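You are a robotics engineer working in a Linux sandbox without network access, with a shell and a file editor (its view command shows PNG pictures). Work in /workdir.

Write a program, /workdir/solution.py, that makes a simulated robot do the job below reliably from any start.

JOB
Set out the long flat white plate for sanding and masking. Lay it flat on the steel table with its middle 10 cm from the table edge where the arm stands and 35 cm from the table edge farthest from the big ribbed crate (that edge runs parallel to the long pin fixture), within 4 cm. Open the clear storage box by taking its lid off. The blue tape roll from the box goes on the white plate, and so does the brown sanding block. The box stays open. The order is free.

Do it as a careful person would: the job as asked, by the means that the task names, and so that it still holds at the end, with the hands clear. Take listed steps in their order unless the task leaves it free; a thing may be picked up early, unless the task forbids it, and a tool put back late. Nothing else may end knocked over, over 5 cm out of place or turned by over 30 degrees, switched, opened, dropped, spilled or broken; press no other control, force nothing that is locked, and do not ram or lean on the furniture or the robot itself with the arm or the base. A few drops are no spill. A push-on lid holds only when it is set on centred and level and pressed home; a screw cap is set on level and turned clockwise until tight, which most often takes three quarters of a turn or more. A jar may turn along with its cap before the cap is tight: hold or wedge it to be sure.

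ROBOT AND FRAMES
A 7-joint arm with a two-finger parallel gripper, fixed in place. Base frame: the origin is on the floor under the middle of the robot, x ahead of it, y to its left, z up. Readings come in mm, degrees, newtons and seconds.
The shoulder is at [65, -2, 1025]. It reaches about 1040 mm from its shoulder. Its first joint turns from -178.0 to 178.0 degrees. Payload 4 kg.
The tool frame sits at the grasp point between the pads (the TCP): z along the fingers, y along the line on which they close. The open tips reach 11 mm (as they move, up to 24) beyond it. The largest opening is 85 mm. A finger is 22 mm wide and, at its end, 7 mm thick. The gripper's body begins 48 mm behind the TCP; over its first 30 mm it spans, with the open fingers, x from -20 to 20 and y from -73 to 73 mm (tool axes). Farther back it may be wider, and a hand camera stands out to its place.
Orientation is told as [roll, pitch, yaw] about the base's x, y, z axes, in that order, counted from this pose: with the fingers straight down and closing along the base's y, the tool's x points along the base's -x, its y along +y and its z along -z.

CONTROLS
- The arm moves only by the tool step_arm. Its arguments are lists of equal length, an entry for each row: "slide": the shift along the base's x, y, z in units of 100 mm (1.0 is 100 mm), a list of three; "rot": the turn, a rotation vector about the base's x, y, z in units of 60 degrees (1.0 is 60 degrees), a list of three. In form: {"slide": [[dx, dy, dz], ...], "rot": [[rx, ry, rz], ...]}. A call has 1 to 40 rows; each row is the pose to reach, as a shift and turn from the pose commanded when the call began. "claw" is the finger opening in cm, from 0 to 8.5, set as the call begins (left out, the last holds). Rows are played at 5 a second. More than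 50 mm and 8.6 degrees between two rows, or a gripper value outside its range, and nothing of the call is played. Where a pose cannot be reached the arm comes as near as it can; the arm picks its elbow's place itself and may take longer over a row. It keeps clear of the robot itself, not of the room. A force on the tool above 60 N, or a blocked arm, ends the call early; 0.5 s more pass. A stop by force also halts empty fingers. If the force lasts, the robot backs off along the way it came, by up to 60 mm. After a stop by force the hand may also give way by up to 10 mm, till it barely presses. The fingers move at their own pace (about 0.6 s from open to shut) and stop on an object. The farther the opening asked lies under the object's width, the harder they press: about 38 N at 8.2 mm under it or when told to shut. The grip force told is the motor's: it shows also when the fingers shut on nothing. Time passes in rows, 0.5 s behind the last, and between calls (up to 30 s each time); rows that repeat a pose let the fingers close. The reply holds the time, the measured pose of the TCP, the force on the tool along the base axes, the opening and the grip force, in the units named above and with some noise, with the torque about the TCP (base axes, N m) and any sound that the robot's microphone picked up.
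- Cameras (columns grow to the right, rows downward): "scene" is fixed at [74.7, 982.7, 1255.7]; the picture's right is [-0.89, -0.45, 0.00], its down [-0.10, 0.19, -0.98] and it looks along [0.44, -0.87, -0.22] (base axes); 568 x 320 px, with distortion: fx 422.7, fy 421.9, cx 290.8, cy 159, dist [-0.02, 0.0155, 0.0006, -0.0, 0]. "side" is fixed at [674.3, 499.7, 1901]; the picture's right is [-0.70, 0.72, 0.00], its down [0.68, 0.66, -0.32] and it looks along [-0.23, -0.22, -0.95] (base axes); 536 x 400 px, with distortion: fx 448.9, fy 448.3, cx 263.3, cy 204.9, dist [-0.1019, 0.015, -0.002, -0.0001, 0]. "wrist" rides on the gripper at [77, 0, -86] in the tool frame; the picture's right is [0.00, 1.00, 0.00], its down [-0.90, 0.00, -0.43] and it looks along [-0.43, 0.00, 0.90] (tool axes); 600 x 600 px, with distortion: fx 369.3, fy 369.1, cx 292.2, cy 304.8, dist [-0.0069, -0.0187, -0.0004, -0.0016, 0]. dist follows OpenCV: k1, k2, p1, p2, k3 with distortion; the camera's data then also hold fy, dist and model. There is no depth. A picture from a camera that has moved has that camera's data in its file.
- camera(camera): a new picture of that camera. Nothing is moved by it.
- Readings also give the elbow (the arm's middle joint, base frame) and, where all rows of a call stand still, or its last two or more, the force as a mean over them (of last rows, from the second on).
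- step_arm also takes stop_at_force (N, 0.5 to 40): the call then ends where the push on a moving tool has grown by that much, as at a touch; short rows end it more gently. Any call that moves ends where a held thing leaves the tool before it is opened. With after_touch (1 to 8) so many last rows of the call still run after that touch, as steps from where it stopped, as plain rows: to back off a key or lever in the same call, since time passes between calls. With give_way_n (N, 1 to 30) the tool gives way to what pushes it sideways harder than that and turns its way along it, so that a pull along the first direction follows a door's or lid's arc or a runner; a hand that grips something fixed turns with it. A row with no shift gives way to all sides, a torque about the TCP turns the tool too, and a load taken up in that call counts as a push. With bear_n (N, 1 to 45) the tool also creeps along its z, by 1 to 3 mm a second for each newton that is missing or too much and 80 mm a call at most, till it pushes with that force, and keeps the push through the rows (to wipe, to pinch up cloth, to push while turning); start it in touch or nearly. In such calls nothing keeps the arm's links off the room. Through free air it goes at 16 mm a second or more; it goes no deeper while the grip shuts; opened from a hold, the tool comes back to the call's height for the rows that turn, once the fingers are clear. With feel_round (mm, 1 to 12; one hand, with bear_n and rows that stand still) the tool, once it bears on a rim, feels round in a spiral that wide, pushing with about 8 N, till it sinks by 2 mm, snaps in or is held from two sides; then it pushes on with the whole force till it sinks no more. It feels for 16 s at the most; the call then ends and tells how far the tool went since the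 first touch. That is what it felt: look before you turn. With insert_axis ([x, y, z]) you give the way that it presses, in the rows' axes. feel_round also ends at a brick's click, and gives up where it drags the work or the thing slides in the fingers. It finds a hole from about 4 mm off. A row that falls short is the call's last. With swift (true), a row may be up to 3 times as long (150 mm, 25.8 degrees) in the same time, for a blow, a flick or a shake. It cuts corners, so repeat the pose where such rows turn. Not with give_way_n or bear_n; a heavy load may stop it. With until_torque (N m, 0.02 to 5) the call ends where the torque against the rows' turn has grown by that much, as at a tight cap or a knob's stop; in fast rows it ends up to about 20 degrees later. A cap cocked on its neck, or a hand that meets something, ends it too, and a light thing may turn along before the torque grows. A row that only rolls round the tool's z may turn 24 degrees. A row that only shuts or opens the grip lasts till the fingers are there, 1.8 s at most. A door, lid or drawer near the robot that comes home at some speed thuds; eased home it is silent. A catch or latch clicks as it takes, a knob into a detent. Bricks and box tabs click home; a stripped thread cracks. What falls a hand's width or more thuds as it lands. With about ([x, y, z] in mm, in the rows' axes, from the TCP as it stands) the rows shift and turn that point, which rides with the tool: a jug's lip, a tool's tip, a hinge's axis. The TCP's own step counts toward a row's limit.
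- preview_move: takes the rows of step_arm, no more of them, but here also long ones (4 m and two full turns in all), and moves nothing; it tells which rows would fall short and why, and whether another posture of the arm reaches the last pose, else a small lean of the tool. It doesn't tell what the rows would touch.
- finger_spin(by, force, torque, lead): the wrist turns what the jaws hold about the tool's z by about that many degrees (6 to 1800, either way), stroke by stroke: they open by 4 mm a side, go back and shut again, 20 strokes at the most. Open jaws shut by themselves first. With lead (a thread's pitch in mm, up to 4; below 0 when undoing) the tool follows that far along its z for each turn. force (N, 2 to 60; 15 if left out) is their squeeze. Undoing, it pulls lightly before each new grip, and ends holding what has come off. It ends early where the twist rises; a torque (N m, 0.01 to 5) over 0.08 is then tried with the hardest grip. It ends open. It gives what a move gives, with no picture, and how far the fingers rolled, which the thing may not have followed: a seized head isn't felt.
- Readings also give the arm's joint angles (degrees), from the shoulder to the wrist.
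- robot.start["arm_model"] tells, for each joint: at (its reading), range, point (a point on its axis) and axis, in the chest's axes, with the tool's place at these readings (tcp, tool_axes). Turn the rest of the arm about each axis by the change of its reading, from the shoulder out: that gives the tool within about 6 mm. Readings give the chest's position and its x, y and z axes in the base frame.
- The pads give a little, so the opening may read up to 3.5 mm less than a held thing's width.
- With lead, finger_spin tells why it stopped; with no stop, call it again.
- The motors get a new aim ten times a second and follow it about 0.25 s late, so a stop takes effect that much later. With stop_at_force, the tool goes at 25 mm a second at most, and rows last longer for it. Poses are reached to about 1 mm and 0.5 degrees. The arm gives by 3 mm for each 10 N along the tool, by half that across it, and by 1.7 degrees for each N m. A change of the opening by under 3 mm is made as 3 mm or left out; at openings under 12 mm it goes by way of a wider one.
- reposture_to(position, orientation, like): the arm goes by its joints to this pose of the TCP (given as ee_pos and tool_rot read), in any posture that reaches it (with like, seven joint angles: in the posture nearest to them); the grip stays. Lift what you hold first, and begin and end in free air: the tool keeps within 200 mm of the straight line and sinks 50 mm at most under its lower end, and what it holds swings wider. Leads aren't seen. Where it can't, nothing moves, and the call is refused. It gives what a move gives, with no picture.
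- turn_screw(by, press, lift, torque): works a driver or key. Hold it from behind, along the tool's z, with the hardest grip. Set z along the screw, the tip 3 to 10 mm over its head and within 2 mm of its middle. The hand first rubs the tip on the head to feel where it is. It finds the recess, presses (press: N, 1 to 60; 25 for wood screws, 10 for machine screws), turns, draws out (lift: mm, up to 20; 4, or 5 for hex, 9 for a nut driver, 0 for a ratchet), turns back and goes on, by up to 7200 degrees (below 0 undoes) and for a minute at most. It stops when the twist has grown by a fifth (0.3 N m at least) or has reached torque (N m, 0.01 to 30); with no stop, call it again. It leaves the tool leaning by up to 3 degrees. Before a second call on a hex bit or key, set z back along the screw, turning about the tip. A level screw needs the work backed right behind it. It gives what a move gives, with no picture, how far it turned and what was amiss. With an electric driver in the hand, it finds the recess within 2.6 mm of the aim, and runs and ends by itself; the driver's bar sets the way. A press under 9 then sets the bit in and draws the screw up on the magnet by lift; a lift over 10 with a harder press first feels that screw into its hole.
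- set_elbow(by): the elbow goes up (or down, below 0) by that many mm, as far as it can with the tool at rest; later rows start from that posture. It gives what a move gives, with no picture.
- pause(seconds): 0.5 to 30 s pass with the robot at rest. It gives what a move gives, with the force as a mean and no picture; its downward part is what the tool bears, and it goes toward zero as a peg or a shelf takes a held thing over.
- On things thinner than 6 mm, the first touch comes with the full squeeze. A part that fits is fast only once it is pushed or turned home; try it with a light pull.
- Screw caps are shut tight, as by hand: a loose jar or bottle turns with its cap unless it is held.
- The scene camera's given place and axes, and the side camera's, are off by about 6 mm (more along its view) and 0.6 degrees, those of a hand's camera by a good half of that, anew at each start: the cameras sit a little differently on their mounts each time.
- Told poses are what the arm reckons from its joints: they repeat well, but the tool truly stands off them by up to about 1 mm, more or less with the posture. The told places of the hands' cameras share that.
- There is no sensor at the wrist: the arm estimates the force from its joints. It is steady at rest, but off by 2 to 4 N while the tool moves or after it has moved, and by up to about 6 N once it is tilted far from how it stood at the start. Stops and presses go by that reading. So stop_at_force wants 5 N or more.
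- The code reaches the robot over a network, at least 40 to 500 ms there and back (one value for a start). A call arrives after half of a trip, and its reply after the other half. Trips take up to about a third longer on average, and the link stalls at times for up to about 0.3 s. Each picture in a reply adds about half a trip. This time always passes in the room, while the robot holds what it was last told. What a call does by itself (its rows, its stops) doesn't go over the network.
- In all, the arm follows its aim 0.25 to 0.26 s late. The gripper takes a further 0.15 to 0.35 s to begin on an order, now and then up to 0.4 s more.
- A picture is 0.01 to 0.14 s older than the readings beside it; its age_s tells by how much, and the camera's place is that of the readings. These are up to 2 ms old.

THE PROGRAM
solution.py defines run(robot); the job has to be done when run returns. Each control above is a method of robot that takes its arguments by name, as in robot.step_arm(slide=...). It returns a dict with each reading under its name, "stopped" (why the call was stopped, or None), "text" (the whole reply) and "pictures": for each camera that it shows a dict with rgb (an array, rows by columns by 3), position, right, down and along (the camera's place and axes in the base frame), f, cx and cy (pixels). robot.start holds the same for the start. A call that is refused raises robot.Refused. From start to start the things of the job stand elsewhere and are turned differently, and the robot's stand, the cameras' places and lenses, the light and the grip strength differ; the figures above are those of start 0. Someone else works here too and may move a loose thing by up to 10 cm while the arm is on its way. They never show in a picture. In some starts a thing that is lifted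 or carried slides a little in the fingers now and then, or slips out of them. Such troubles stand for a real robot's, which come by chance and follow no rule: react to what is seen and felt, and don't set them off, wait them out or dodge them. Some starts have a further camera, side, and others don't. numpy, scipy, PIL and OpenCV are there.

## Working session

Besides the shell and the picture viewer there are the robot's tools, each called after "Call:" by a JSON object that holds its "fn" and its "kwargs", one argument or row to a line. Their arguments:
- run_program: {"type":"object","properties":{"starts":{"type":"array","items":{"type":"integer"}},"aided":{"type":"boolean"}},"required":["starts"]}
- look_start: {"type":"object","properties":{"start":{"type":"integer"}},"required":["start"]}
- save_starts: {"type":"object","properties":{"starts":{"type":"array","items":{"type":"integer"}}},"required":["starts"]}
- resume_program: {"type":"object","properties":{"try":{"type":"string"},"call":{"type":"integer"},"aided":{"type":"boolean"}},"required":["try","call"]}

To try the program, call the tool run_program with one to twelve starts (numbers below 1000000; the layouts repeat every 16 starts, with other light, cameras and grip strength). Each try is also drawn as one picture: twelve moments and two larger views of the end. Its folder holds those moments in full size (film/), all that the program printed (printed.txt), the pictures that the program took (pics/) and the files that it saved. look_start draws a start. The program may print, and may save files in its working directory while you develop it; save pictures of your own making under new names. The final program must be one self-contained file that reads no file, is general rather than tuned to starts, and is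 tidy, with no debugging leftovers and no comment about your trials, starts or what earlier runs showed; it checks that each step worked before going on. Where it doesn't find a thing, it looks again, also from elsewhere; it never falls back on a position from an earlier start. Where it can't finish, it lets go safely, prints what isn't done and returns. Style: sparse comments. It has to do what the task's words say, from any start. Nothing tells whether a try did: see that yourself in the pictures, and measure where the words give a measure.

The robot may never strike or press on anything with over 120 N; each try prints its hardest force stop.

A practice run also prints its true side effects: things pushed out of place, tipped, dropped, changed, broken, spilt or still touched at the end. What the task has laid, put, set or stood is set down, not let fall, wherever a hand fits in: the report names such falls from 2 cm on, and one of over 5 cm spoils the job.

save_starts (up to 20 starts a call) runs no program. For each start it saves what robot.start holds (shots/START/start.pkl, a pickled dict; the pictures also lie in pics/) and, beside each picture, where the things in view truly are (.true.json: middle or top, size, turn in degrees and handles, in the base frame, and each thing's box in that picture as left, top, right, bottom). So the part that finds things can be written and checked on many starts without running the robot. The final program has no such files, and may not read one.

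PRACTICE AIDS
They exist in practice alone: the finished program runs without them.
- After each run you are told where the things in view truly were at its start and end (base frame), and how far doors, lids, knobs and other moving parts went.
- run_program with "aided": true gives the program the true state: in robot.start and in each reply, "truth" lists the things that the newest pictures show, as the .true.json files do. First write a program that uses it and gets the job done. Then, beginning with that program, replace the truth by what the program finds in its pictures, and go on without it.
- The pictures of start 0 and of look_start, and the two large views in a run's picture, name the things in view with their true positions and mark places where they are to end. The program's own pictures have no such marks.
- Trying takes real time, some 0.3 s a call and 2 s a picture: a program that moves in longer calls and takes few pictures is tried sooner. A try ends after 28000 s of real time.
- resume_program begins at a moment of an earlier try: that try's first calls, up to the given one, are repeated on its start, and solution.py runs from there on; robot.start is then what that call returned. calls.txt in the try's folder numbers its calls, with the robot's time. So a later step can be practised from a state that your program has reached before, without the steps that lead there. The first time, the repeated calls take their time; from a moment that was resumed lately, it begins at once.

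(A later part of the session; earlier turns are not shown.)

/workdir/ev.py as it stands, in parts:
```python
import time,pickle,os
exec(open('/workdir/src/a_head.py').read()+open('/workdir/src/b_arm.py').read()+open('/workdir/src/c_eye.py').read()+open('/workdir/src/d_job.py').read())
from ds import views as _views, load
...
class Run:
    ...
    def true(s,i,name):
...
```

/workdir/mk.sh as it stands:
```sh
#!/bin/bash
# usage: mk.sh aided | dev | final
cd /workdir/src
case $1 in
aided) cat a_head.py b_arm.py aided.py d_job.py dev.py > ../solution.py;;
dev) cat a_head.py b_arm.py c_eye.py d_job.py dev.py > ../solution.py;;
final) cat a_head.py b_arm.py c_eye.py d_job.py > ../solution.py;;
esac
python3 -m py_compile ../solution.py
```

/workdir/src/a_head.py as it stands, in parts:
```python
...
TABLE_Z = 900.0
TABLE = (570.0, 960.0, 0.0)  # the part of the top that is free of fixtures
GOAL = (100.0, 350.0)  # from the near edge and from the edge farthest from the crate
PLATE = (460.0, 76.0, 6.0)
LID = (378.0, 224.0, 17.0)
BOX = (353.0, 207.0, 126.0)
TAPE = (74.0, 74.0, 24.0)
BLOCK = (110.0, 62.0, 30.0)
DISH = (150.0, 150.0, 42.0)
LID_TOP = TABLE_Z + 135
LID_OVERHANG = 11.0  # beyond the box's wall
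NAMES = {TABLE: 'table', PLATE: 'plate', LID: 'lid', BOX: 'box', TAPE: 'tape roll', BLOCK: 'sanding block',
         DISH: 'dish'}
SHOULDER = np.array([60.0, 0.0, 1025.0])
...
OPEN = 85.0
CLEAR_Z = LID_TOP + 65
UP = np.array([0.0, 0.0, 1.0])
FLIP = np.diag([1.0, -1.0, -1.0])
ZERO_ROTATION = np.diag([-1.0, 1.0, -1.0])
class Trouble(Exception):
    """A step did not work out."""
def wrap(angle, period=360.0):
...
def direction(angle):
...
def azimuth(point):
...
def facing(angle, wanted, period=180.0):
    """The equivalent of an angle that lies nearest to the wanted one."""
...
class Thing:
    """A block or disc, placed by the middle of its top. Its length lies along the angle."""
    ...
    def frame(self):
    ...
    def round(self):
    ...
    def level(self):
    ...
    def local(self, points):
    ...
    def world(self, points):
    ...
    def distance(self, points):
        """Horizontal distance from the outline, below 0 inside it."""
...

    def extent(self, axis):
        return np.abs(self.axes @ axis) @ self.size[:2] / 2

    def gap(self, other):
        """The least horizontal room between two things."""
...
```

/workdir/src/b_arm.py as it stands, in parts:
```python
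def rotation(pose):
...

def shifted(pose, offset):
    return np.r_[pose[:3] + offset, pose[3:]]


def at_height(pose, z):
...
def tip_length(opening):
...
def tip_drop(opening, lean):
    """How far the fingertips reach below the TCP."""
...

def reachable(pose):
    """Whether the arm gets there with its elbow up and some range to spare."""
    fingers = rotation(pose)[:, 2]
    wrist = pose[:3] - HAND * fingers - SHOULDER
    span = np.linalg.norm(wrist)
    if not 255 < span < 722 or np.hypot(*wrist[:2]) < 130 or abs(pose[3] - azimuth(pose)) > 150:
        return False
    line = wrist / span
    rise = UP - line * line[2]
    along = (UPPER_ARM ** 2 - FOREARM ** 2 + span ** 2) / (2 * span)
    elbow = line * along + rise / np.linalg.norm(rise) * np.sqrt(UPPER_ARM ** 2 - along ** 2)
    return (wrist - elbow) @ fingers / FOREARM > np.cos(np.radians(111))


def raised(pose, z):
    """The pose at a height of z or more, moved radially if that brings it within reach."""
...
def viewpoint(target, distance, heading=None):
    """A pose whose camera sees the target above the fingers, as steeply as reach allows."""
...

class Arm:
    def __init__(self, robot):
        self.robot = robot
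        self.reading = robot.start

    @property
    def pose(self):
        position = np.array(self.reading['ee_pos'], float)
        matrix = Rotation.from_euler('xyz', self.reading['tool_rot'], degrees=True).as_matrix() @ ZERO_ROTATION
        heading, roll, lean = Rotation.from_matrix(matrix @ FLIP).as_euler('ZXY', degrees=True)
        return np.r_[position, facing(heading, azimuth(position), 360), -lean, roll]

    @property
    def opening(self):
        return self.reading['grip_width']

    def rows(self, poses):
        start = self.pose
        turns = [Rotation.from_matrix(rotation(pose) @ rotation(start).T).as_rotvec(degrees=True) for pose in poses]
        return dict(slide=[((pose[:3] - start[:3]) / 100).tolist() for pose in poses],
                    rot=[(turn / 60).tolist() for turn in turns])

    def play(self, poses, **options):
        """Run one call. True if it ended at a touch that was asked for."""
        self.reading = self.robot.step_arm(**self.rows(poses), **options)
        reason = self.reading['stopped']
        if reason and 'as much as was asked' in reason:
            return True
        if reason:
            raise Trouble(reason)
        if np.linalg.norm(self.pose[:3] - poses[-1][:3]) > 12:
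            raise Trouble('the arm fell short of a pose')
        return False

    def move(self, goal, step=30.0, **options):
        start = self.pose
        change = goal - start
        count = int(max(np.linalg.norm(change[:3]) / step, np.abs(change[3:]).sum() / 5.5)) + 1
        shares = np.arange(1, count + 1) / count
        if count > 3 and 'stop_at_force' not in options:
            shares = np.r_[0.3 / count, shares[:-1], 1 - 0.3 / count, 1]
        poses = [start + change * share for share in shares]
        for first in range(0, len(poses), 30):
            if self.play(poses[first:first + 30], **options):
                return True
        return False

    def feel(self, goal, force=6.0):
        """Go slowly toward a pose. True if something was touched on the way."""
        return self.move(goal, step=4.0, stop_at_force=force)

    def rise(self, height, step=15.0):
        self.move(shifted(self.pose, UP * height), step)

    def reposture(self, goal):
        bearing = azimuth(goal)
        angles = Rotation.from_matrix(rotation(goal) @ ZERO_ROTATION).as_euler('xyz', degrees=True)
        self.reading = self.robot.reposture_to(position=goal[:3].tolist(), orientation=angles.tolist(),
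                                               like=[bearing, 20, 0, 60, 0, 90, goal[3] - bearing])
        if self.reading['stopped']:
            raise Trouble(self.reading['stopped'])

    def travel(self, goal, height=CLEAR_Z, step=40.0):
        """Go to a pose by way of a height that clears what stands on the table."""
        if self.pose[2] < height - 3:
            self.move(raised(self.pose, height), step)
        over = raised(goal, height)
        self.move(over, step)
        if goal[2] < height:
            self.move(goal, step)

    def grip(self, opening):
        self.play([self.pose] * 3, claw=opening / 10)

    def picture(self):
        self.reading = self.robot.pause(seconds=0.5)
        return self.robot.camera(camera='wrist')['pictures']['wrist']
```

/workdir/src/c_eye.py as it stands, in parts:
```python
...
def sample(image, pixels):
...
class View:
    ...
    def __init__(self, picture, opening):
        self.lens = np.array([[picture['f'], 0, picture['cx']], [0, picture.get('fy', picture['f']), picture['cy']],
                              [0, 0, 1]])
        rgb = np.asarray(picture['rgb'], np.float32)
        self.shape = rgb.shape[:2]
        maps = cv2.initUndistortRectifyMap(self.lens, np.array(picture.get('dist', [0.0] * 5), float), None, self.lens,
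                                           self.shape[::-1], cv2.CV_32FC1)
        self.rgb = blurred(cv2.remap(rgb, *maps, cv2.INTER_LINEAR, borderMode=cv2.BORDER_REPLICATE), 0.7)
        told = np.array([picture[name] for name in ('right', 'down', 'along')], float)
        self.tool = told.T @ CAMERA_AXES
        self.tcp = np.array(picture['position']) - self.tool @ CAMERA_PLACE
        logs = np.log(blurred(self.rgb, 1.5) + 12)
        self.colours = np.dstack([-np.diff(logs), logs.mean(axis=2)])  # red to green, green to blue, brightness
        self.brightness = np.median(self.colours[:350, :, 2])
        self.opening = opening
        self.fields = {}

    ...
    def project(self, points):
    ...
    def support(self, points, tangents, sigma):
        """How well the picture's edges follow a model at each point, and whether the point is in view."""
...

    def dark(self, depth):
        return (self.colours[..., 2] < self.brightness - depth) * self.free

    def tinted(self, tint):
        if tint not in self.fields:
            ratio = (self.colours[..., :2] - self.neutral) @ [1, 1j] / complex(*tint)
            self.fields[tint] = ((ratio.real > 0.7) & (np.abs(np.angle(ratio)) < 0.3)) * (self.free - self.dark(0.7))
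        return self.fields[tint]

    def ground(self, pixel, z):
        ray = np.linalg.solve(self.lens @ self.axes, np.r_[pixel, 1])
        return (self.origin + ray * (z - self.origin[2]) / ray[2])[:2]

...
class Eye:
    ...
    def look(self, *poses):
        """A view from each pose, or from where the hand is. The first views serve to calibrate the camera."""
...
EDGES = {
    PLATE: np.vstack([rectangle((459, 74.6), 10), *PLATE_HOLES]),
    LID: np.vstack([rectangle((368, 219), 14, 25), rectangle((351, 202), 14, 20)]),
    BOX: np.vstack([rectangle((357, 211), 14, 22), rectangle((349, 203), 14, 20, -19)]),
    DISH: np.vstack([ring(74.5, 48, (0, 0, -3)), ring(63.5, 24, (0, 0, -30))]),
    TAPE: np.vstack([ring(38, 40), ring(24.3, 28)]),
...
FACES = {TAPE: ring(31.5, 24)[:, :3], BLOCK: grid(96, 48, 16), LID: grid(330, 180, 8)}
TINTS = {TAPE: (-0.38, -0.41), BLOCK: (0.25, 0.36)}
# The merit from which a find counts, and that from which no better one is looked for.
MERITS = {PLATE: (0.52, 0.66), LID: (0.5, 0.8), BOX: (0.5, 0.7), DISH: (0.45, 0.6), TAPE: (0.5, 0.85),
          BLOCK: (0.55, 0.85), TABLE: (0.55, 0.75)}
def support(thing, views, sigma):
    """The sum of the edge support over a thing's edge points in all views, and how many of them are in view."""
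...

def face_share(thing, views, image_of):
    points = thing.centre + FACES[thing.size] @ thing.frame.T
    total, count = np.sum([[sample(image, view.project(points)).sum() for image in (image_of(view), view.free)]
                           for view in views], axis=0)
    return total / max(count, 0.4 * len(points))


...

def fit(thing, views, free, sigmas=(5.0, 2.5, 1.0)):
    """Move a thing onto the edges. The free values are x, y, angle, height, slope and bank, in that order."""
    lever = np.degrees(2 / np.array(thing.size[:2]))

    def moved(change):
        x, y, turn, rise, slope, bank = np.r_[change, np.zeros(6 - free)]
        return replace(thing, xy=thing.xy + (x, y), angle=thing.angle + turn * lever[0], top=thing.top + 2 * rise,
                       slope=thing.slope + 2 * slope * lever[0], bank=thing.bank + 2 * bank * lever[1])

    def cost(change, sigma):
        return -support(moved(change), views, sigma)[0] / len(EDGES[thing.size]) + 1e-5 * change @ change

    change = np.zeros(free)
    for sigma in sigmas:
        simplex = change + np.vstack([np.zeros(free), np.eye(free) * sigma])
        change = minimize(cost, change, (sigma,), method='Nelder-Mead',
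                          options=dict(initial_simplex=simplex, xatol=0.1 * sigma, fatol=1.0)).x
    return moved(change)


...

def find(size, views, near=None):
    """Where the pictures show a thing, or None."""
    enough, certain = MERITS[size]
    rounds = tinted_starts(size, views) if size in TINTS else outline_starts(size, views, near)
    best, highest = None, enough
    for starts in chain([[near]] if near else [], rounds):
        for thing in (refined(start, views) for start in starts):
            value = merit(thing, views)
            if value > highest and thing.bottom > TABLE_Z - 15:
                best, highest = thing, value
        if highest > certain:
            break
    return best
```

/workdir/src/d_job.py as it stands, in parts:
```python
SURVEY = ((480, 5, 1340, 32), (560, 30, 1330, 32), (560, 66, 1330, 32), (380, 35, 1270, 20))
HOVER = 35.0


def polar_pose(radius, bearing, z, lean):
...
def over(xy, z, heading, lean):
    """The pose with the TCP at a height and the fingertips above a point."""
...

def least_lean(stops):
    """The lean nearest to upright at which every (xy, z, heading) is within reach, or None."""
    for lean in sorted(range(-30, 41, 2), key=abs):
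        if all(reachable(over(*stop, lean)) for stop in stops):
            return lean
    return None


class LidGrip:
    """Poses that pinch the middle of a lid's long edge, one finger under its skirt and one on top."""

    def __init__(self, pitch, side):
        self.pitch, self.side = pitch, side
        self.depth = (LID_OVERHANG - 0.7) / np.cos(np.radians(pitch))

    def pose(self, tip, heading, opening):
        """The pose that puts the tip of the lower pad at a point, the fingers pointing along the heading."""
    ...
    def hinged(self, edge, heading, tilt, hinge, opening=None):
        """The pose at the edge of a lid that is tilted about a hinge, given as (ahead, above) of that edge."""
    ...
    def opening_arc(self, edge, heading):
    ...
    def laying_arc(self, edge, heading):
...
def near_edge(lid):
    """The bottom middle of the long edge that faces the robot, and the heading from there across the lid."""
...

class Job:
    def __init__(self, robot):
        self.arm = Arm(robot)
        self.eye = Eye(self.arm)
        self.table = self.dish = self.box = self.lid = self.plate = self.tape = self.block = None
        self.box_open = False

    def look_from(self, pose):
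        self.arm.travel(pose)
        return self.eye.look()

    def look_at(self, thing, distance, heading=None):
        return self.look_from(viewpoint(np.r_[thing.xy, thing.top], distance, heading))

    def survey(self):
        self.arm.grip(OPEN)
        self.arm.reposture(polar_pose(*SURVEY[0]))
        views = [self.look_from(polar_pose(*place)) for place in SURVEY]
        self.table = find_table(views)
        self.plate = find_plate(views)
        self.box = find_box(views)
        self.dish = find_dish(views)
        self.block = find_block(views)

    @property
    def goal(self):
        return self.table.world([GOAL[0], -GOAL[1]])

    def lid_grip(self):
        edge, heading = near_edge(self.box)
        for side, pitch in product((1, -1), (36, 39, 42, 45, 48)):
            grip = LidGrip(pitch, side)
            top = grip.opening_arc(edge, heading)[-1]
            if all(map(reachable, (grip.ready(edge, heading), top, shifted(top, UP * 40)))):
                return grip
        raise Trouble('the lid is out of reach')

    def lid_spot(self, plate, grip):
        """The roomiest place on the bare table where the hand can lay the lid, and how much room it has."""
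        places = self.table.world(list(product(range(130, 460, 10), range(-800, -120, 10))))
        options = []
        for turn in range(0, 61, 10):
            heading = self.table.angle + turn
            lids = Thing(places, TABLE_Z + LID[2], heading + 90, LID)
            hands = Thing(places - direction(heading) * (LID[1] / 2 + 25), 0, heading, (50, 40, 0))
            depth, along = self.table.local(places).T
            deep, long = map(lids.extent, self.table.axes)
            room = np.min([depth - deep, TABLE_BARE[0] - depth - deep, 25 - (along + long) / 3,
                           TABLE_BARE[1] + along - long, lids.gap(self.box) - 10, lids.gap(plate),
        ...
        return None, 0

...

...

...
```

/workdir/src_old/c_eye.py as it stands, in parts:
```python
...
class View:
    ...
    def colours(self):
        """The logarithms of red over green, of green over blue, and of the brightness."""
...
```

```bash
cd /workdir && python3 - <<'E'
s=open('src/c_eye.py').read()
a=s.index('def face_share(');b=s.index('def fit(')
s=s[:a]+'''def face_values(thing, view, image):
    """An image's values at the points of a thing's top that are in view."""
    pixels = view.project(thing.centre + FACES[thing.size] @ thing.frame.T)
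    return sample(image, pixels)[sample(view.free, pixels) > 0.99]


def merit(thing, views):
    """How well the pictures show a thing at its place, from 0 to about 1."""
    total, count = support(thing, views, 1.0)
    value = total / max(count, 0.35 * len(EDGES[thing.size]))
    if thing.size in TINTS:
        tinted = np.concatenate([face_values(thing, view, view.tinted(TINTS[thing.size])) for view in views])
        return value * tinted.sum() / max(len(tinted), 0.4 * len(FACES[thing.size]))
    if thing.size == LID:  # nothing looks dark through it
        shades = [face_values(thing, view, view.colours[..., 2]) for view in views]
        dark = sum(np.sum(shade < np.median(shade) - 0.3) for shade in shades if len(shade))
        return value * max(0.3, 1 - 5 * dark / max(1, sum(map(len, shades))))
    return value


'''+s[b:]
a=s.index('    def dark(self');b=s.index('    def ground(')
s=s[:a]+'''    def tinted(self, tint):
        if tint not in self.fields:
            ratio = (self.colours[..., :2] - self.neutral) @ [1, 1j] / complex(*tint)
            bright = self.colours[..., 2] > np.median(self.colours[:350, :, 2]) - 0.7
            self.fields[tint] = ((ratio.real > 0.7) & (np.abs(np.angle(ratio)) < 0.3) & bright) * self.free
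        return self.fields[tint]

'''+s[b:]
s=s.replace("        self.brightness = np.median(self.colours[:350, :, 2])\n","")
s=s.replace("LID: (0.5, 0.8)","LID: (0.6, 0.82)")
open('src/c_eye.py','w').write(s)

s=open('src/b_arm.py').read()
s=s.replace('''def shifted(pose, offset):''','''def as_pose(position, matrix):
    heading, roll, lean = Rotation.from_matrix(matrix @ FLIP).as_euler('ZXY', degrees=True)
    return np.r_[position, facing(heading, azimuth(position), 360), -lean, roll]


def tilted(pose, thing):
    """A pose that was planned for a level thing, tipped along with that thing."""
    tip = thing.frame @ thing.level.frame.T
    return as_pose(thing.centre + tip @ (pose[:3] - thing.centre), tip @ rotation(pose))


def shifted(pose, offset):''')
s=s.replace('''def reachable(pose):''','''def hand_points(pose, opening):
    """The corners of the fingers, their links, the gripper's body and its camera."""
    half, tip = opening / 2, tip_length(opening)
    corners = [(x, side * y, z) for side in (-1, 1) for width, y, z in (
        (11, half + 9, tip), (11, half + 15, tip - 12), (15, half + 30, tip - 44), (20, 73, -60))
        for x in (-width, width)]
    corners += [(x, y, z) for y in (-25, 25) for x, z in ((60, -84), (97, -84), (-45, -100))]
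    return pose[:3] + np.array(corners) @ rotation(pose).T


def reachable(pose):''')
a=s.index('class Arm:')
s=s[:a]+'''class Arm:
    def __init__(self, robot):
        self.robot = robot
        self.reading = robot.start

    @property
    def pose(self):
        matrix = Rotation.from_euler('xyz', self.reading['tool_rot'], degrees=True).as_matrix() @ ZERO_ROTATION
        return as_pose(np.array(self.reading['ee_pos'], float), matrix)

    @property
    def opening(self):
        return self.reading['grip_width']

    def call(self, control, **arguments):
        """Run a control. True if it ended at a touch that was asked for."""
        try:
            self.reading = control(**arguments)
        except self.robot.Refused as refusal:
            raise Trouble(f'a move was refused: {refusal}') from refusal
        reason = self.reading['stopped']
        if reason and 'as much as was asked' not in reason:
            raise Trouble(reason)
        return bool(reason)

    def play(self, poses, **options):
        start = self.pose
        turns = [Rotation.from_matrix(rotation(pose) @ rotation(start).T).as_rotvec(degrees=True) for pose in poses]
        touched = self.call(self.robot.step_arm, slide=[((pose[:3] - start[:3]) / 100).tolist() for pose in poses],
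                            rot=[(turn / 60).tolist() for turn in turns], **options)
        if not touched and np.linalg.norm(self.pose[:3] - poses[-1][:3]) > 12:
            raise Trouble('the arm fell short of a pose')
        return touched

    def follow(self, path, step=30.0, **options):
        """Go through poses at an even pace, with a gentle start and end."""
        path = np.array([self.pose, *path])
        changes = np.diff(path, axis=0)
        rows = np.maximum(np.linalg.norm(changes[:, :3], axis=1) / step, np.abs(changes[:, 3:]).sum(axis=1) / 5.5)
        marks = np.r_[0, np.cumsum(rows + 1e-6)]
        count = int(marks[-1]) + 1
        shares = np.arange(1, count + 1) / count
        if count > 3 and 'stop_at_force' not in options:
            shares = np.r_[0.3 / count, shares[:-1], 1 - 0.3 / count, 1]
        poses = np.array([np.interp(shares * marks[-1], marks, column) for column in path.T]).T
        return any(self.play(poses[first:first + 36], **options) for first in range(0, len(poses), 36))

    def move(self, goal, step=30.0, **options):
        return self.follow([goal], step, **options)

    def feel(self, goal, force=6.0):
        """Go slowly toward a pose. True if something was touched on the way."""
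        return self.move(goal, step=4.0, stop_at_force=force)

    def rise(self, height, step=15.0):
        self.move(shifted(self.pose, UP * height), step)

    def reposture(self, goal, joints=(0, 20, 0, 60, 0, 90, None)):
        """Go to a pose in the posture nearest to some joint angles, the first counted from the pose's bearing."""
        bearing = azimuth(goal)
        like = [bearing + joints[0], *joints[1:6], goal[3] - bearing if joints[6] is None else joints[6]]
        angles = Rotation.from_matrix(rotation(goal) @ ZERO_ROTATION).as_euler('xyz', degrees=True)
        self.call(self.robot.reposture_to, position=goal[:3].tolist(), orientation=angles.tolist(), like=like)

    def travel(self, goal):
        """Go to a pose by way of a height that clears what stands on the table."""
        if self.pose[2] < CLEAR_Z - 3:
            self.move(raised(self.pose, CLEAR_Z), 40)
        self.move(raised(goal, CLEAR_Z), 40)
        if goal[2] < CLEAR_Z:
            self.move(goal, 30)

    def grip(self, opening):
        self.play([self.pose] * 3, claw=opening / 10)

    def picture(self):
        self.call(self.robot.pause, seconds=0.5)
        return self.robot.camera(camera='wrist')['pictures']['wrist']


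'''
open('src/b_arm.py','w').write(s)

s=open('src/d_job.py').read()
a=s.index('class Job:')
head=s[:a]
i=head.index('def least_lean');j=head.index('class LidGrip')
head=head[:i]+head[j:]
head=head.replace("HOVER = 35.0\n","""WIDER_SURVEY = ((480, -25, 1340, 32), (620, 12, 1250, 48), (620, 48, 1250, 48), (420, 80, 1300, 24))
ELBOW_ASIDE = (-55, 25, -70, 110, 100, 45, 0)
HOVER = 50.0
ATTEMPTS = 6
""")
s=head+'''class Job:
    def __init__(self, robot):
        self.arm = Arm(robot)
        self.eye = Eye(self.arm)
        self.things = {}
        self.held = None
        self.set_down = set()
        self.lid_moved = False

    # Looking

    def survey(self):
        """Find everything from high above."""
        self.arm.grip(OPEN)
        self.arm.reposture(polar_pose(*SURVEY[0]))
        views, missing = [], [TABLE, PLATE, LID, DISH, BLOCK]
        for places in (SURVEY, WIDER_SURVEY):
            views += self.eye.look(*(polar_pose(*place) for place in places))
            for size in list(missing):
                if self.note(find(size, views)):
                    missing.remove(size)
            if not {TABLE, PLATE, LID} & set(missing):
                self.things[BOX] = box_under(self.things[LID])
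                return
        raise Trouble(f'the {NAMES[missing[0]]} was not found')

    def note(self, thing):
        if thing:
            self.things[thing.size] = thing
        return thing

    def seek(self, size, distance):
        """Find a thing again: first where it was, then from two sides, then from all round."""
        near = self.things.get(size)
        aim = near or self.things[BOX]
        views = self.eye.look(viewpoint(aim.centre, distance))
        found = find(size, views, near)
        if not found or found.tilt:
            near = found or near
            aim = near or aim
            aside = np.r_[direction(azimuth(aim.xy) + 90) * distance / 4, 0]
            views = self.eye.look(*(viewpoint(aim.centre + side * aside, distance + 60) for side in (-1, 1)))
            found = find(size, views, near)
        for places in (SURVEY, WIDER_SURVEY):
            if not found:
                views = self.eye.look(*(polar_pose(*place) for place in places))
                found = find(size, views) or find(size, views, near)
        if not found:
            raise Trouble(f'the {NAMES[size]} was not found')
        self.note(find(DISH, views, self.things[DISH], search=False) if DISH in self.things else None)
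        return self.note(found)

    # Room

    def others(self, *sizes):
        return [thing for size, thing in self.things.items() if size not in (TABLE, *sizes)]

    def hand_room(self, pose, *sizes):
        """The least room between the open hand and the things, but for those named."""
        points, room = hand_points(pose, OPEN), np.inf
        for thing in self.others(*sizes):
            beside = thing.distance(points)
            if thing.size in (BOX, DISH):
                beside = np.abs(beside)
            room = min(room, np.maximum(beside, points[:, 2] - thing.height(points)).min())
        return room

    @property
    def goal(self):
        return self.things[TABLE].world([GOAL[0], -GOAL[1]])

    def plate_spot(self):
        """At the goal, clear of other things, and as nearly along the table's edge as room allows."""
        table = self.things[TABLE]
        shifts = np.array([(0, 0)] + [direction(angle) * size for angle in range(0, 360, 30) for size in (7, 14)])
        others = self.others(PLATE, *(size for size in (TAPE, BLOCK) if self.on_plate(self.things.get(size))))
        options = []
        for turn in range(-90, 90, 5):
            spots = Thing(self.goal + shifts, TABLE_Z + PLATE[2], table.angle + 90 + turn, PLATE)
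            room = np.min([spots.gap(other) for other in others], axis=0)
            cost = 10 * np.maximum(0, 18 - room) + 1.5 * np.linalg.norm(shifts, axis=1) + abs(turn)
            best = cost.argmin()
            if room[best] > 4:
                options.append((cost[best], replace(spots, xy=spots.xy[best])))
        if not options:
            raise Trouble('there is no room for the plate')
        options.sort(key=lambda option: option[0])
        if self.lid_moved:
            return options[0][1]
        grip, chosen, lowest = lid_grip(self.things[LID].level), None, np.inf
        for cost, spot in options:
            if cost < lowest:
                cost += 4 * max(0, 22 - self.lid_spot(spot, grip)[1])
                if cost < lowest:
                    chosen, lowest = spot, cost
        return chosen

    def lid_spot(self, plate, grip):
        """The roomiest place on the bare table where the hand can lay the lid, and how much room it has."""
        table, box = self.things[TABLE], self.things[BOX]
        places = table.world(list(product(range(130, 460, 10), range(-800, -120, 10))))
        depth, along = table.local(places).T
        others = [plate] + self.others(PLATE, LID)
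        options = []
        for turn in range(0, 61, 10):
            heading = table.angle + turn
            lids = Thing(places, TABLE_Z + LID[2], heading + 90, LID)
            hands = Thing(places - direction(heading) * (LID[1] / 2 + 25), 0, heading, (50, 40, 0))
            deep, long = map(lids.extent, table.axes)
            room = np.min([depth - deep, TABLE[0] - depth - deep, 25 - (along + long) / 3, TABLE[1] + along - long,
                           lids.gap(box) - 18, *(lids.gap(other) for other in others),
                           *(hands.gap(other) - min(98, 1.5 * (other.top - TABLE_Z - 6)) for other in others)], axis=0)
            worth = np.minimum(room, 45) - 0.1 * turn - 0.02 * box.distance(places)
            options += [(worth[i], room[i], replace(lids, xy=places[i])) for i in np.flatnonzero(room > 3)]
        for _, room, spot in sorted(options, key=lambda option: -option[0]):
            edge, heading = near_edge(spot)
            poses = [grip.hinged(edge, heading, tilt, (LID[1], 0)) for tilt in (0, grip.pitch)]
            if all(map(reachable, poses + [shifted(poses[1], UP * 160)])):
                return spot, room
        return None, 0

    def spot_on_plate(self, size):
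        """A place on the plate that leaves its middle free, the tape to the left and the block to the right."""
        plate = self.things[PLATE]
        angle = facing(plate.angle, 90)
        spots = [Thing(plate.xy + direction(angle) * side * along, plate.top + size[2], angle, size)
                 for side in ((1, -1) if size == TAPE else (-1, 1)) for along in (size[0] / 2 + 40, 150, 40)]
        return max(spots, key=lambda spot: min(20, *(spot.gap(other) for other in self.others(PLATE, size))))

    def on_plate(self, thing):
        plate = self.things[PLATE]
        return bool(thing) and plate.distance(thing.xy) < -15 and abs(thing.bottom - plate.top) < 14

    # Carrying the plate, the tape and the block

    def grasp(self, thing, spot):
        """The poses that take a thing by its middle and that set it on a spot."""
        bearing = azimuth(thing.xy)
        turns = range(0, 360, 15) if thing.round else (0, 180)
        there = azimuth(spot.xy) if thing.round else facing(spot.angle, azimuth(spot.xy) + 20)
        options = []
        for turn, lean in product(turns, range(-30, 41, 2)):
            height = tip_drop(OPEN, lean) + (0 if thing.size == PLATE else 0.4 * thing.size[2])
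            take = tilted(over(thing.xy, thing.bottom + height, thing.angle + turn, lean), thing)
            options.append((abs(lean) + abs(take[3] - bearing - 10) / 6, take,
                            over(spot.xy, spot.bottom + height, there, lean)))
        best, lowest = None, np.inf
        for cost, take, put in sorted(options, key=lambda option: option[0]):
            if cost >= lowest:
                break
            if all(reachable(shifted(pose, UP * lift)) for pose, lift in ((take, 0), (take, 80), (put, 0), (put, 80))):
                room = min(self.hand_room(take, thing.size, *(size for size in (PLATE, LID) if self.bears(size, thing))), 16)
                if cost + 3 * (16 - room) < lowest:
                    best, lowest = (take, put), cost + 3 * (16 - room)
        if best is None:
            raise Trouble(f'the {NAMES[thing.size]} is out of reach')
        return best

    def bears(self, size, thing):
        base = self.things[size]
        return base.distance(thing.xy) < 0 and base.top < thing.top

    def carrying_path(self, thing, spot, take, put):
        """Poses from one place to the other that keep the load a little above whatever is under it."""
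        count = int(max(np.linalg.norm(put[:2] - take[:2]) / 20, abs(put[3] - take[3]) / 4)) + 2
        shares = np.linspace(0, 1, count)
        others = [other for other in self.others(thing.size) if thing.size != PLATE or not self.on_plate(other)]
        footprint = (max(thing.size[0], 151), 150, 0)
        floors = []
        for share in shares:
            load = Thing(take[:2] + share * (put - take)[:2], 0, take[3] + share * (put - take)[3], footprint)
            floors.append(max([spot.bottom] + [other.peak for other in others if load.gap(other) < 25]))
        floors[0] = max(floors[0], thing.bottom)
        bottoms = np.max(np.array(floors) - 14 * np.abs(np.subtract.outer(range(count), range(count))), axis=1) + 25
        start = np.r_[take[:4], put[4:]]
        return [at_height(start + share * (put - start), put[2] - spot.bottom + bottom)
                for share, bottom in zip(shares, bottoms)]

    def close_in(self, thing, spot):
        """Hover over a thing until it is seen right under the fingers."""
        for _ in range(4):
            take, put = self.grasp(thing, spot)
            seen = find(thing.size, self.eye.look(shifted(take, thing.frame[:, 2] * HOVER)), thing)
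            if not seen:
                break
            seen, shift = self.note(seen), np.linalg.norm(seen.centre - thing.centre)
            if shift < 7:
                if not thing.tilt and not seen.tilt and thing.round:
                    seen.angle = thing.angle
                return seen
            thing = seen
        raise Trouble(f'the {NAMES[thing.size]} is no longer where it was')

    def transfer(self, thing, spot):
        arm, name = self.arm, NAMES[thing.size]
        thing = self.close_in(thing, spot)
        take, put = self.grasp(thing, spot)
        normal = thing.frame[:, 2]
        arm.move(shifted(take, normal * (thing.size[2] * 0.6 + 16)))
        touched = arm.feel(shifted(take, normal * (-6 if thing.size == PLATE else 0)))
        height = (arm.pose - take)[:3] @ normal
        if height > (3.5 if thing.size == PLATE else 6):
            raise Trouble(f'a finger landed on something beside the {name}')
        if thing.size == PLATE:  # the tips grow longer as they close
            growth = tip_length(PLATE[1]) - tip_length(OPEN)
            arm.move(shifted(arm.pose, normal * (growth - 0.3 if touched else 6)))
        seen = find(thing.size, self.eye.look(), thing, search=False)
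        if not seen or np.linalg.norm(seen.xy - thing.xy) > 12:
            raise Trouble(f'the {name} is no longer where it was')
        self.set_down.discard(thing.size)
        self.held = thing
        arm.grip(0)
        if abs(arm.opening - thing.size[1]) > 6:
            raise Trouble(f'the {name} is not between the fingers')
        path = self.carrying_path(thing, spot, take, put)
        arm.move(at_height(arm.pose, max(path[0][2], arm.pose[2] + 15)), step=10)
        arm.follow(path, step=22)
        arm.move(shifted(put, UP * 25), step=15)
        if not arm.feel(shifted(put, UP * -14)):
            raise Trouble(f'the {name} met nothing to rest on')
        arm.grip(OPEN)
        self.held = None
        self.note(spot)
        self.set_down.add(thing.size)
        arm.rise(45)

    # The lid

    def lift_lid(self, lid):
        """Pinch the lid's near edge, swing it up about its far edge, and lay it on the table."""
        arm = self.arm
        grip = lid_grip(lid)
        spot, _ = self.lid_spot(self.things[PLATE], grip)
        if spot is None:
            raise Trouble('there is no room for the lid')
        edge, heading = near_edge(lid)
        ahead = np.r_[direction(heading), 0]
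        ready = grip.ready(edge, heading)
        before = tilted(shifted(ready, ahead * -12), lid)
        arm.reposture(raised(before, 1210), ELBOW_ASIDE)
        seen = fit(lid, self.eye.look(), 3)
        if np.linalg.norm(seen.xy - lid.xy) > 12:
            raise Trouble('the lid is no longer where it was')
        arm.move(shifted(before, UP * 65), claw=5.0)
        if arm.feel(before, 8):
            raise Trouble('something is in front of the lid')
        start = tilted(ready, lid)
        if arm.feel(tilted(shifted(ready, ahead * 42), lid), 5):
            travel = np.linalg.norm((arm.pose - start)[:3])
            if travel < 22:
                raise Trouble('a finger did not get under the lid')
            edge = edge + ahead * (travel - 18 - LID_OVERHANG)
        arm.move(tilted(grip.hinged(edge, heading, 0, (0, 0)), lid), step=4)
        self.held, self.lid_moved = lid, True
        arm.grip(0)
        arm.play([tilted(pose, lid) for pose in grip.opening_arc(edge, heading)])
        if abs(arm.opening - LID[2]) > 5:
            raise Trouble('the lid is not between the fingers')
        edge, heading = near_edge(spot)
        down = grip.hinged(edge - np.r_[direction(heading) * 15, 0], heading, grip.pitch, (LID[1], 0))
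        high = down[2] + BOX[2] + 35
        free = at_height(shifted(arm.pose, ahead * 8), max(arm.pose[2] + 25, high - 10))
        back = np.r_[free[:3] - ahead * 60, facing(azimuth(ahead + SHOULDER) + 90 * grip.side, down[3], 360), down[4:]]
        arm.follow([free, at_height(back, high)], step=10)
        arm.move(at_height(down, high), step=20)
        arm.move(shifted(down, UP * 30), step=20)
        arm.feel(down)
        self.lay_lid(grip, edge - np.r_[direction(heading) * 15, 0], heading)
        self.note(spot)

    def lay_lid(self, grip, edge, heading):
        """Let the lid's near edge down on the lower finger, then draw the finger out."""
        arm = self.arm
        ahead = np.r_[direction(heading), 0]
        arm.grip(45)
        arm.play(grip.laying_arc(edge, heading))
        arm.feel(shifted(arm.pose, UP * -18), 5)
        arm.move(shifted(arm.pose, ahead * -30 + UP * 1.5), step=4)
        self.held = None
        arm.move(shifted(arm.pose, ahead * -15 + UP * 80))
        self.stand_off()

    def drag_lid(self, lid):
        raise Trouble('drag')

    def push_lid(self, lid):
        raise Trouble('push')

    # The steps: each looks first, and returns True if it finds nothing to do

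    def lay_plate(self):
        plate = self.seek(PLATE, 330)
        if np.linalg.norm(plate.xy - self.goal) < 24 and plate.peak < TABLE_Z + PLATE[2] + 5:
            if PLATE in self.set_down or self.on_plate(self.things.get(TAPE)):
                self.note(replace(plate, top=TABLE_Z + PLATE[2]))
                return True
        return self.transfer(plate, self.plate_spot())

    def open_box(self):
        lid = self.seek(LID, 400)
        if lid.peak < TABLE_Z + 60:
            return lid.gap(self.things[PLATE]) > 0 or self.push_lid(lid)
        if not lid.tilt and abs(lid.top - LID_TOP) < 8:
            lid = self.note(replace(lid, top=LID_TOP))
            if not self.lid_moved:
                self.note(box_under(lid))
        edge, _ = near_edge(lid)
        return self.lift_lid(lid) if self.things[BOX].distance(edge) > 2 else self.drag_lid(lid)

    def put_on_plate(self, size):
        thing = self.seek(size, 280)
        if size in self.set_down and self.on_plate(thing):
            return True
        return self.transfer(thing, self.spot_on_plate(size))

    def stand_off(self):
        """Open the hand, high up and in the arm's usual posture."""
        self.arm.move(raised(self.arm.pose, 1210), 40, claw=OPEN / 10)
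        self.arm.reposture(polar_pose(480, azimuth(self.arm.pose), 1300, 24))

    def let_go(self):
        """Set down what is still held, and draw the hand back along its fingers."""
        arm = self.arm
        if self.held:
            if self.held.size != LID:
                self.held.xy = arm.pose[:2]
            else:
                self.held.xy = arm.pose[:2] + rotation(arm.pose)[:2, 2] * LID[1] / 1.6
            if arm.opening > 10:
                arm.feel(at_height(arm.pose, TABLE_Z))
                arm.grip(min(OPEN, arm.opening + 28))
            self.held = None
        arm.move(shifted(arm.pose, rotation(arm.pose)[:, 2] * -45), step=10)
        self.stand_off()

    def achieve(self, step):
        """Repeat a step until it finds nothing to do. True if that was so at once."""
        for attempt in range(ATTEMPTS):
            try:
                if step():
                    return attempt == 0
            except Trouble as trouble:
                print(f'Trying again: {trouble}')
                self.let_go()
        raise Trouble('it did not work in several attempts')

    def run(self):
        steps = {'laying the plate out': self.lay_plate, 'opening the box': self.open_box,
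                 'putting the tape roll on the plate': lambda: self.put_on_plate(TAPE),
                 'putting the sanding block on the plate': lambda: self.put_on_plate(BLOCK)}
        self.survey()
        for _ in range(3):
            if all([self.achieve(step) for step in steps.values()]):
                break


def run(robot):
    Job(robot).run()
'''
s=s.replace('''class Job:''','''def lid_grip(lid):
    edge, heading = near_edge(lid)
    for side, pitch in product((1, -1), (36, 39, 42, 45, 48)):
        grip = LidGrip(pitch, side)
        ready, top = (tilted(pose, lid) for pose in (grip.ready(edge, heading), grip.opening_arc(edge, heading)[-1]))
        if all(map(reachable, (ready, top, shifted(top, UP * 40)))):
            return grip
    raise Trouble('the lid is out of reach')


def box_under(lid):
    return Thing(lid.xy, TABLE_Z + BOX[2], lid.angle, BOX)


class Job:''')
open('src/d_job.py','w').write(s)

s=open('src/c_eye.py').read()
s=s.replace('def find(size, views, near=None):','def find(size, views, near=None, search=True):').replace("chain([[near]] if near else [], rounds)","chain([[near]] if near else [], rounds if search else [])")
open('src/c_eye.py','w').write(s)
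h=open('src/a_head.py').read()
h=h.replace('''    def extent(self, axis):''','''    def height(self, points):
        """The height of the top's plane above points, within the heights that the top has."""
        normal = self.frame[:, 2]
        rise = -(np.asarray(points)[..., :2] - self.xy) @ normal[:2] / normal[2]
        return np.minimum(self.top + rise, self.peak)

    def extent(self, axis):''')
open('src/a_head.py','w').write(h)
E
cat > src/dev.py <<'E'


import json as _json, sys as _sys, traceback as _tb, time as _time
_LOG = []
_SEEN = {}
_DROP = None
_TN = {PLATE: 'flat white plate', LID: 'storage box lid', BOX: 'clear storage box', TAPE: 'tape roll', BLOCK: 'sanding block', DISH: 'steel parts dish'}
def _job():
    f = _sys._getframe(2)
    while f:
        if isinstance(f.f_locals.get('self'), Job): return f.f_locals['self'], '%s:%d' % (f.f_code.co_name, f.f_lineno)
        f = f.f_back
    return None, ''
class _Spy:
    def __init__(s, robot):
        s.r = robot; s.start = robot.start; s.Refused = robot.Refused; s.n = 0; s.f = open('trace.txt', 'w'); s.true = {}; s.note(robot.start); s.last = robot.start
        s.rng = np.random.default_rng(int(np.asarray(robot.start['pictures']['wrist']['rgb']).sum()) if robot.start.get('pictures') else 0)
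        s.drop = None
        if _DROP:
            size, lo, hi = _DROP[s.rng.integers(len(_DROP))]; s.drop = [size, s.rng.uniform(lo, hi)]
    def note(s, r):
        for t in r.get('truth', []):
            s.true[t['name']] = t
            if 'yaw' in t and 'centre' in t and t['name'] not in ('sealed pack of bushes', 'hard rubber pad'):
                key = (tuple(t['centre']), t['yaw'], t['tilt'])
                old = _SEEN.get(t['name'])
                if old is None or np.abs(np.subtract(old[0], key[0])).max() > 1.5 or abs(wrap(old[1] - key[1])) > 1.5 or abs(old[2] - key[2]) > 1.5:
                    _SEEN[t['name']] = key; print('      TRUE', t['name'], *key, file=s.f)
    def __getattr__(s, name):
        def call(**kw):
            job, w = _job()
            try:
                cut = None
                if s.drop and name == 'step_arm' and job.held and job.held.size == s.drop[0] and 'claw' not in kw and s.last['grip_width'] < 80 and not (s.drop[0] == LID and len(kw['slide']) == 30 and s.last['grip_width'] > 22):
                    way = np.cumsum(np.linalg.norm(np.diff(np.vstack([[0, 0, 0], kw['slide']]), axis=0), axis=1)) * 100
                    if way[-1] > s.drop[1]: cut = int(np.searchsorted(way, s.drop[1])) + 1
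                    s.drop[1] -= way[-1]
                if cut:
                    s.drop = None
                    s.r.step_arm(**dict(kw, slide=kw['slide'][:cut], rot=kw['rot'][:cut]))
                    still = dict(slide=[[0, 0, 0]] * 4, rot=[[0, 0, 0]] * 4)
                    s.r.step_arm(claw=min(8.5, s.last['grip_width'] / 10 + 2.5), **still)
                    r = dict(s.r.step_arm(claw=0, **still), stopped='EMULATED the held thing left the tool'); s.n += 2
                else: r = getattr(s.r, name)(**kw)
            except s.Refused as e:
                print('REFUSED', w, name, str(e)[:200], file=s.f); s.f.flush(); raise
            s.n += 1
            if name == 'camera':
                _LOG.append(dict(n=s.n, where=w, truth=r.get('truth'), ee_pos=s.last['ee_pos'], tool_rot=s.last['tool_rot'], w=s.last['grip_width']))
                _json.dump(_LOG, open('log.json', 'w')); print(s.n, w, 'camera', len(_LOG) - 1, file=s.f)
            elif 'ee_pos' in r:
                s.last = r
                extra = [(k, v) for k, v in r.items() if k not in ('stopped', 'text', 'time', 'ee_pos', 'tool_rot', 'force', 'mean force', 'ft_torque', 'grip_width', 'grasp_force', 'joint angles', 'elbow', 'chest position', 'chest axes', 'truth', 'pictures', 'stopped in row', "joints allow a turn about the tool's z of", 'arm_model')]
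                print(s.n, w, name[:5], len(kw.get('slide', [])), 't', r['time'], r['ee_pos'], [round(v) for v in r['tool_rot']], 'F', r['force'], 'w', r['grip_width'], 'q', [round(v) for v in r['joint angles']], ('TOUCH' if 'as much as' in (r['stopped'] or '') else (r['stopped'] or '')[:90]), str([e for e in extra if 'stopped' not in e[0]] or '')[:200], file=s.f)
            s.note(r)
            s.f.flush()
            return r
        return call
_find = find
def find(size, views, near=None, search=True):
    t0 = _time.time(); f = _find(size, views, near, search); t = _SPY.true.get(_TN.get(size))
    text = 'None'
    if f:
        text = '%.0f,%.0f,%.0f a%.0f s%.0f b%.0f q%.2f' % (*f.centre, f.angle, f.slope, f.bank, merit(f, views))
        if t:
            e = f.centre - f.frame[:, 2] * size[2] / 2 - t['centre']
            text += ' err %.0f,%.0f,%.0f tilt %.0f' % (*e, f.tilt - t['tilt']) + (' BAD' if np.abs(e).max() > 10 else '')
    print('      FIND', NAMES[size], len(views), text, '%.1fs' % (_time.time() - t0), file=_SPY.f); _SPY.f.flush()
    return f
_run = run
def run(robot):
    global _SPY
    _SPY = _Spy(robot)
    try: _run(_SPY)
    except Exception:
        print('CRASH', _tb.format_exc().strip().split('\n')[-1], [(f.name, f.lineno) for f in _tb.extract_tb(_sys.exc_info()[2])][2:])
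        _SPY.camera(camera='wrist')
E
./mk.sh dev && wc -l solution.py
```

```text
1152 solution.py
```

Call:
{"fn": "run_program", "kwargs": {
  "starts": [0,27],
  "aided": true
}}

```text
start 0: the program ran to its end; ended at 283 s after 143 calls; force stops 0; side effects: none; picture: runs/015_start0/film.png
truly, at the start (base frame, mm): flat white plate middle [620.0, 206.0, 1038.0], turned 180.0 degrees; bare table strip top [370.0, 245.0, 900.0], turned 180.0 degrees; clear storage box middle [642.0, 211.0, 963.0], turned -174.0 degrees; tape roll middle [651.0, 319.0, 990.0], turned 180.0 degrees; sanding block middle [360.0, 226.0, 933.0], turned 180.0 degrees; steel parts dish middle [360.0, 226.0, 921.0], turned 180.0 degrees
truly, at the end (base frame, mm): flat white plate middle [344.0, 499.0, 903.0], turned -116.0 degrees; bare table strip top [370.0, 245.0, 900.0], turned 180.0 degrees; clear storage box middle [643.0, 211.0, 963.0], turned -174.0 degrees; tape roll middle [379.0, 568.0, 918.0], turned 179.0 degrees; sanding block middle [305.0, 413.0, 921.0], turned -115.0 degrees; steel parts dish middle [360.0, 225.0, 921.0], turned -180.0 degrees; sealed pack of bushes middle [631.0, 317.0, 941.0], turned -174.0 degrees; sealed pack of bushes middle [643.0, 211.0, 947.0], turned -174.0 degrees

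start 27: the program ran to its end; ended at 283 s after 125 calls; force stops 0; side effects: none; picture: runs/015_start27/film.png
truly, at the start (base frame, mm): flat white plate middle [671.0, 80.0, 1038.0], turned 180.0 degrees; bare table strip top [370.0, 245.0, 900.0], turned 180.0 degrees; clear storage box middle [693.0, 85.0, 963.0], turned -174.0 degrees; tape roll middle [702.0, 193.0, 990.0], turned 180.0 degrees; sanding block middle [411.0, 100.0, 933.0], turned 180.0 degrees; steel parts dish middle [411.0, 100.0, 921.0], turned 180.0 degrees
truly, at the end (base frame, mm): flat white plate middle [342.0, 497.0, 903.0], turned -90.0 degrees; bare table strip top [370.0, 245.0, 900.0], turned 180.0 degrees; clear storage box middle [694.0, 84.0, 963.0], turned -174.0 degrees; tape roll middle [344.0, 572.0, 918.0], turned -177.0 degrees; sanding block middle [342.0, 400.0, 921.0], turned -90.0 degrees; steel parts dish middle [411.0, 100.0, 921.0], turned 180.0 degrees; storage box lid middle [597.0, 516.0, 908.0], turned -180.0 degrees; sealed pack of bushes middle [682.0, 191.0, 941.0], turned -174.0 degrees
```

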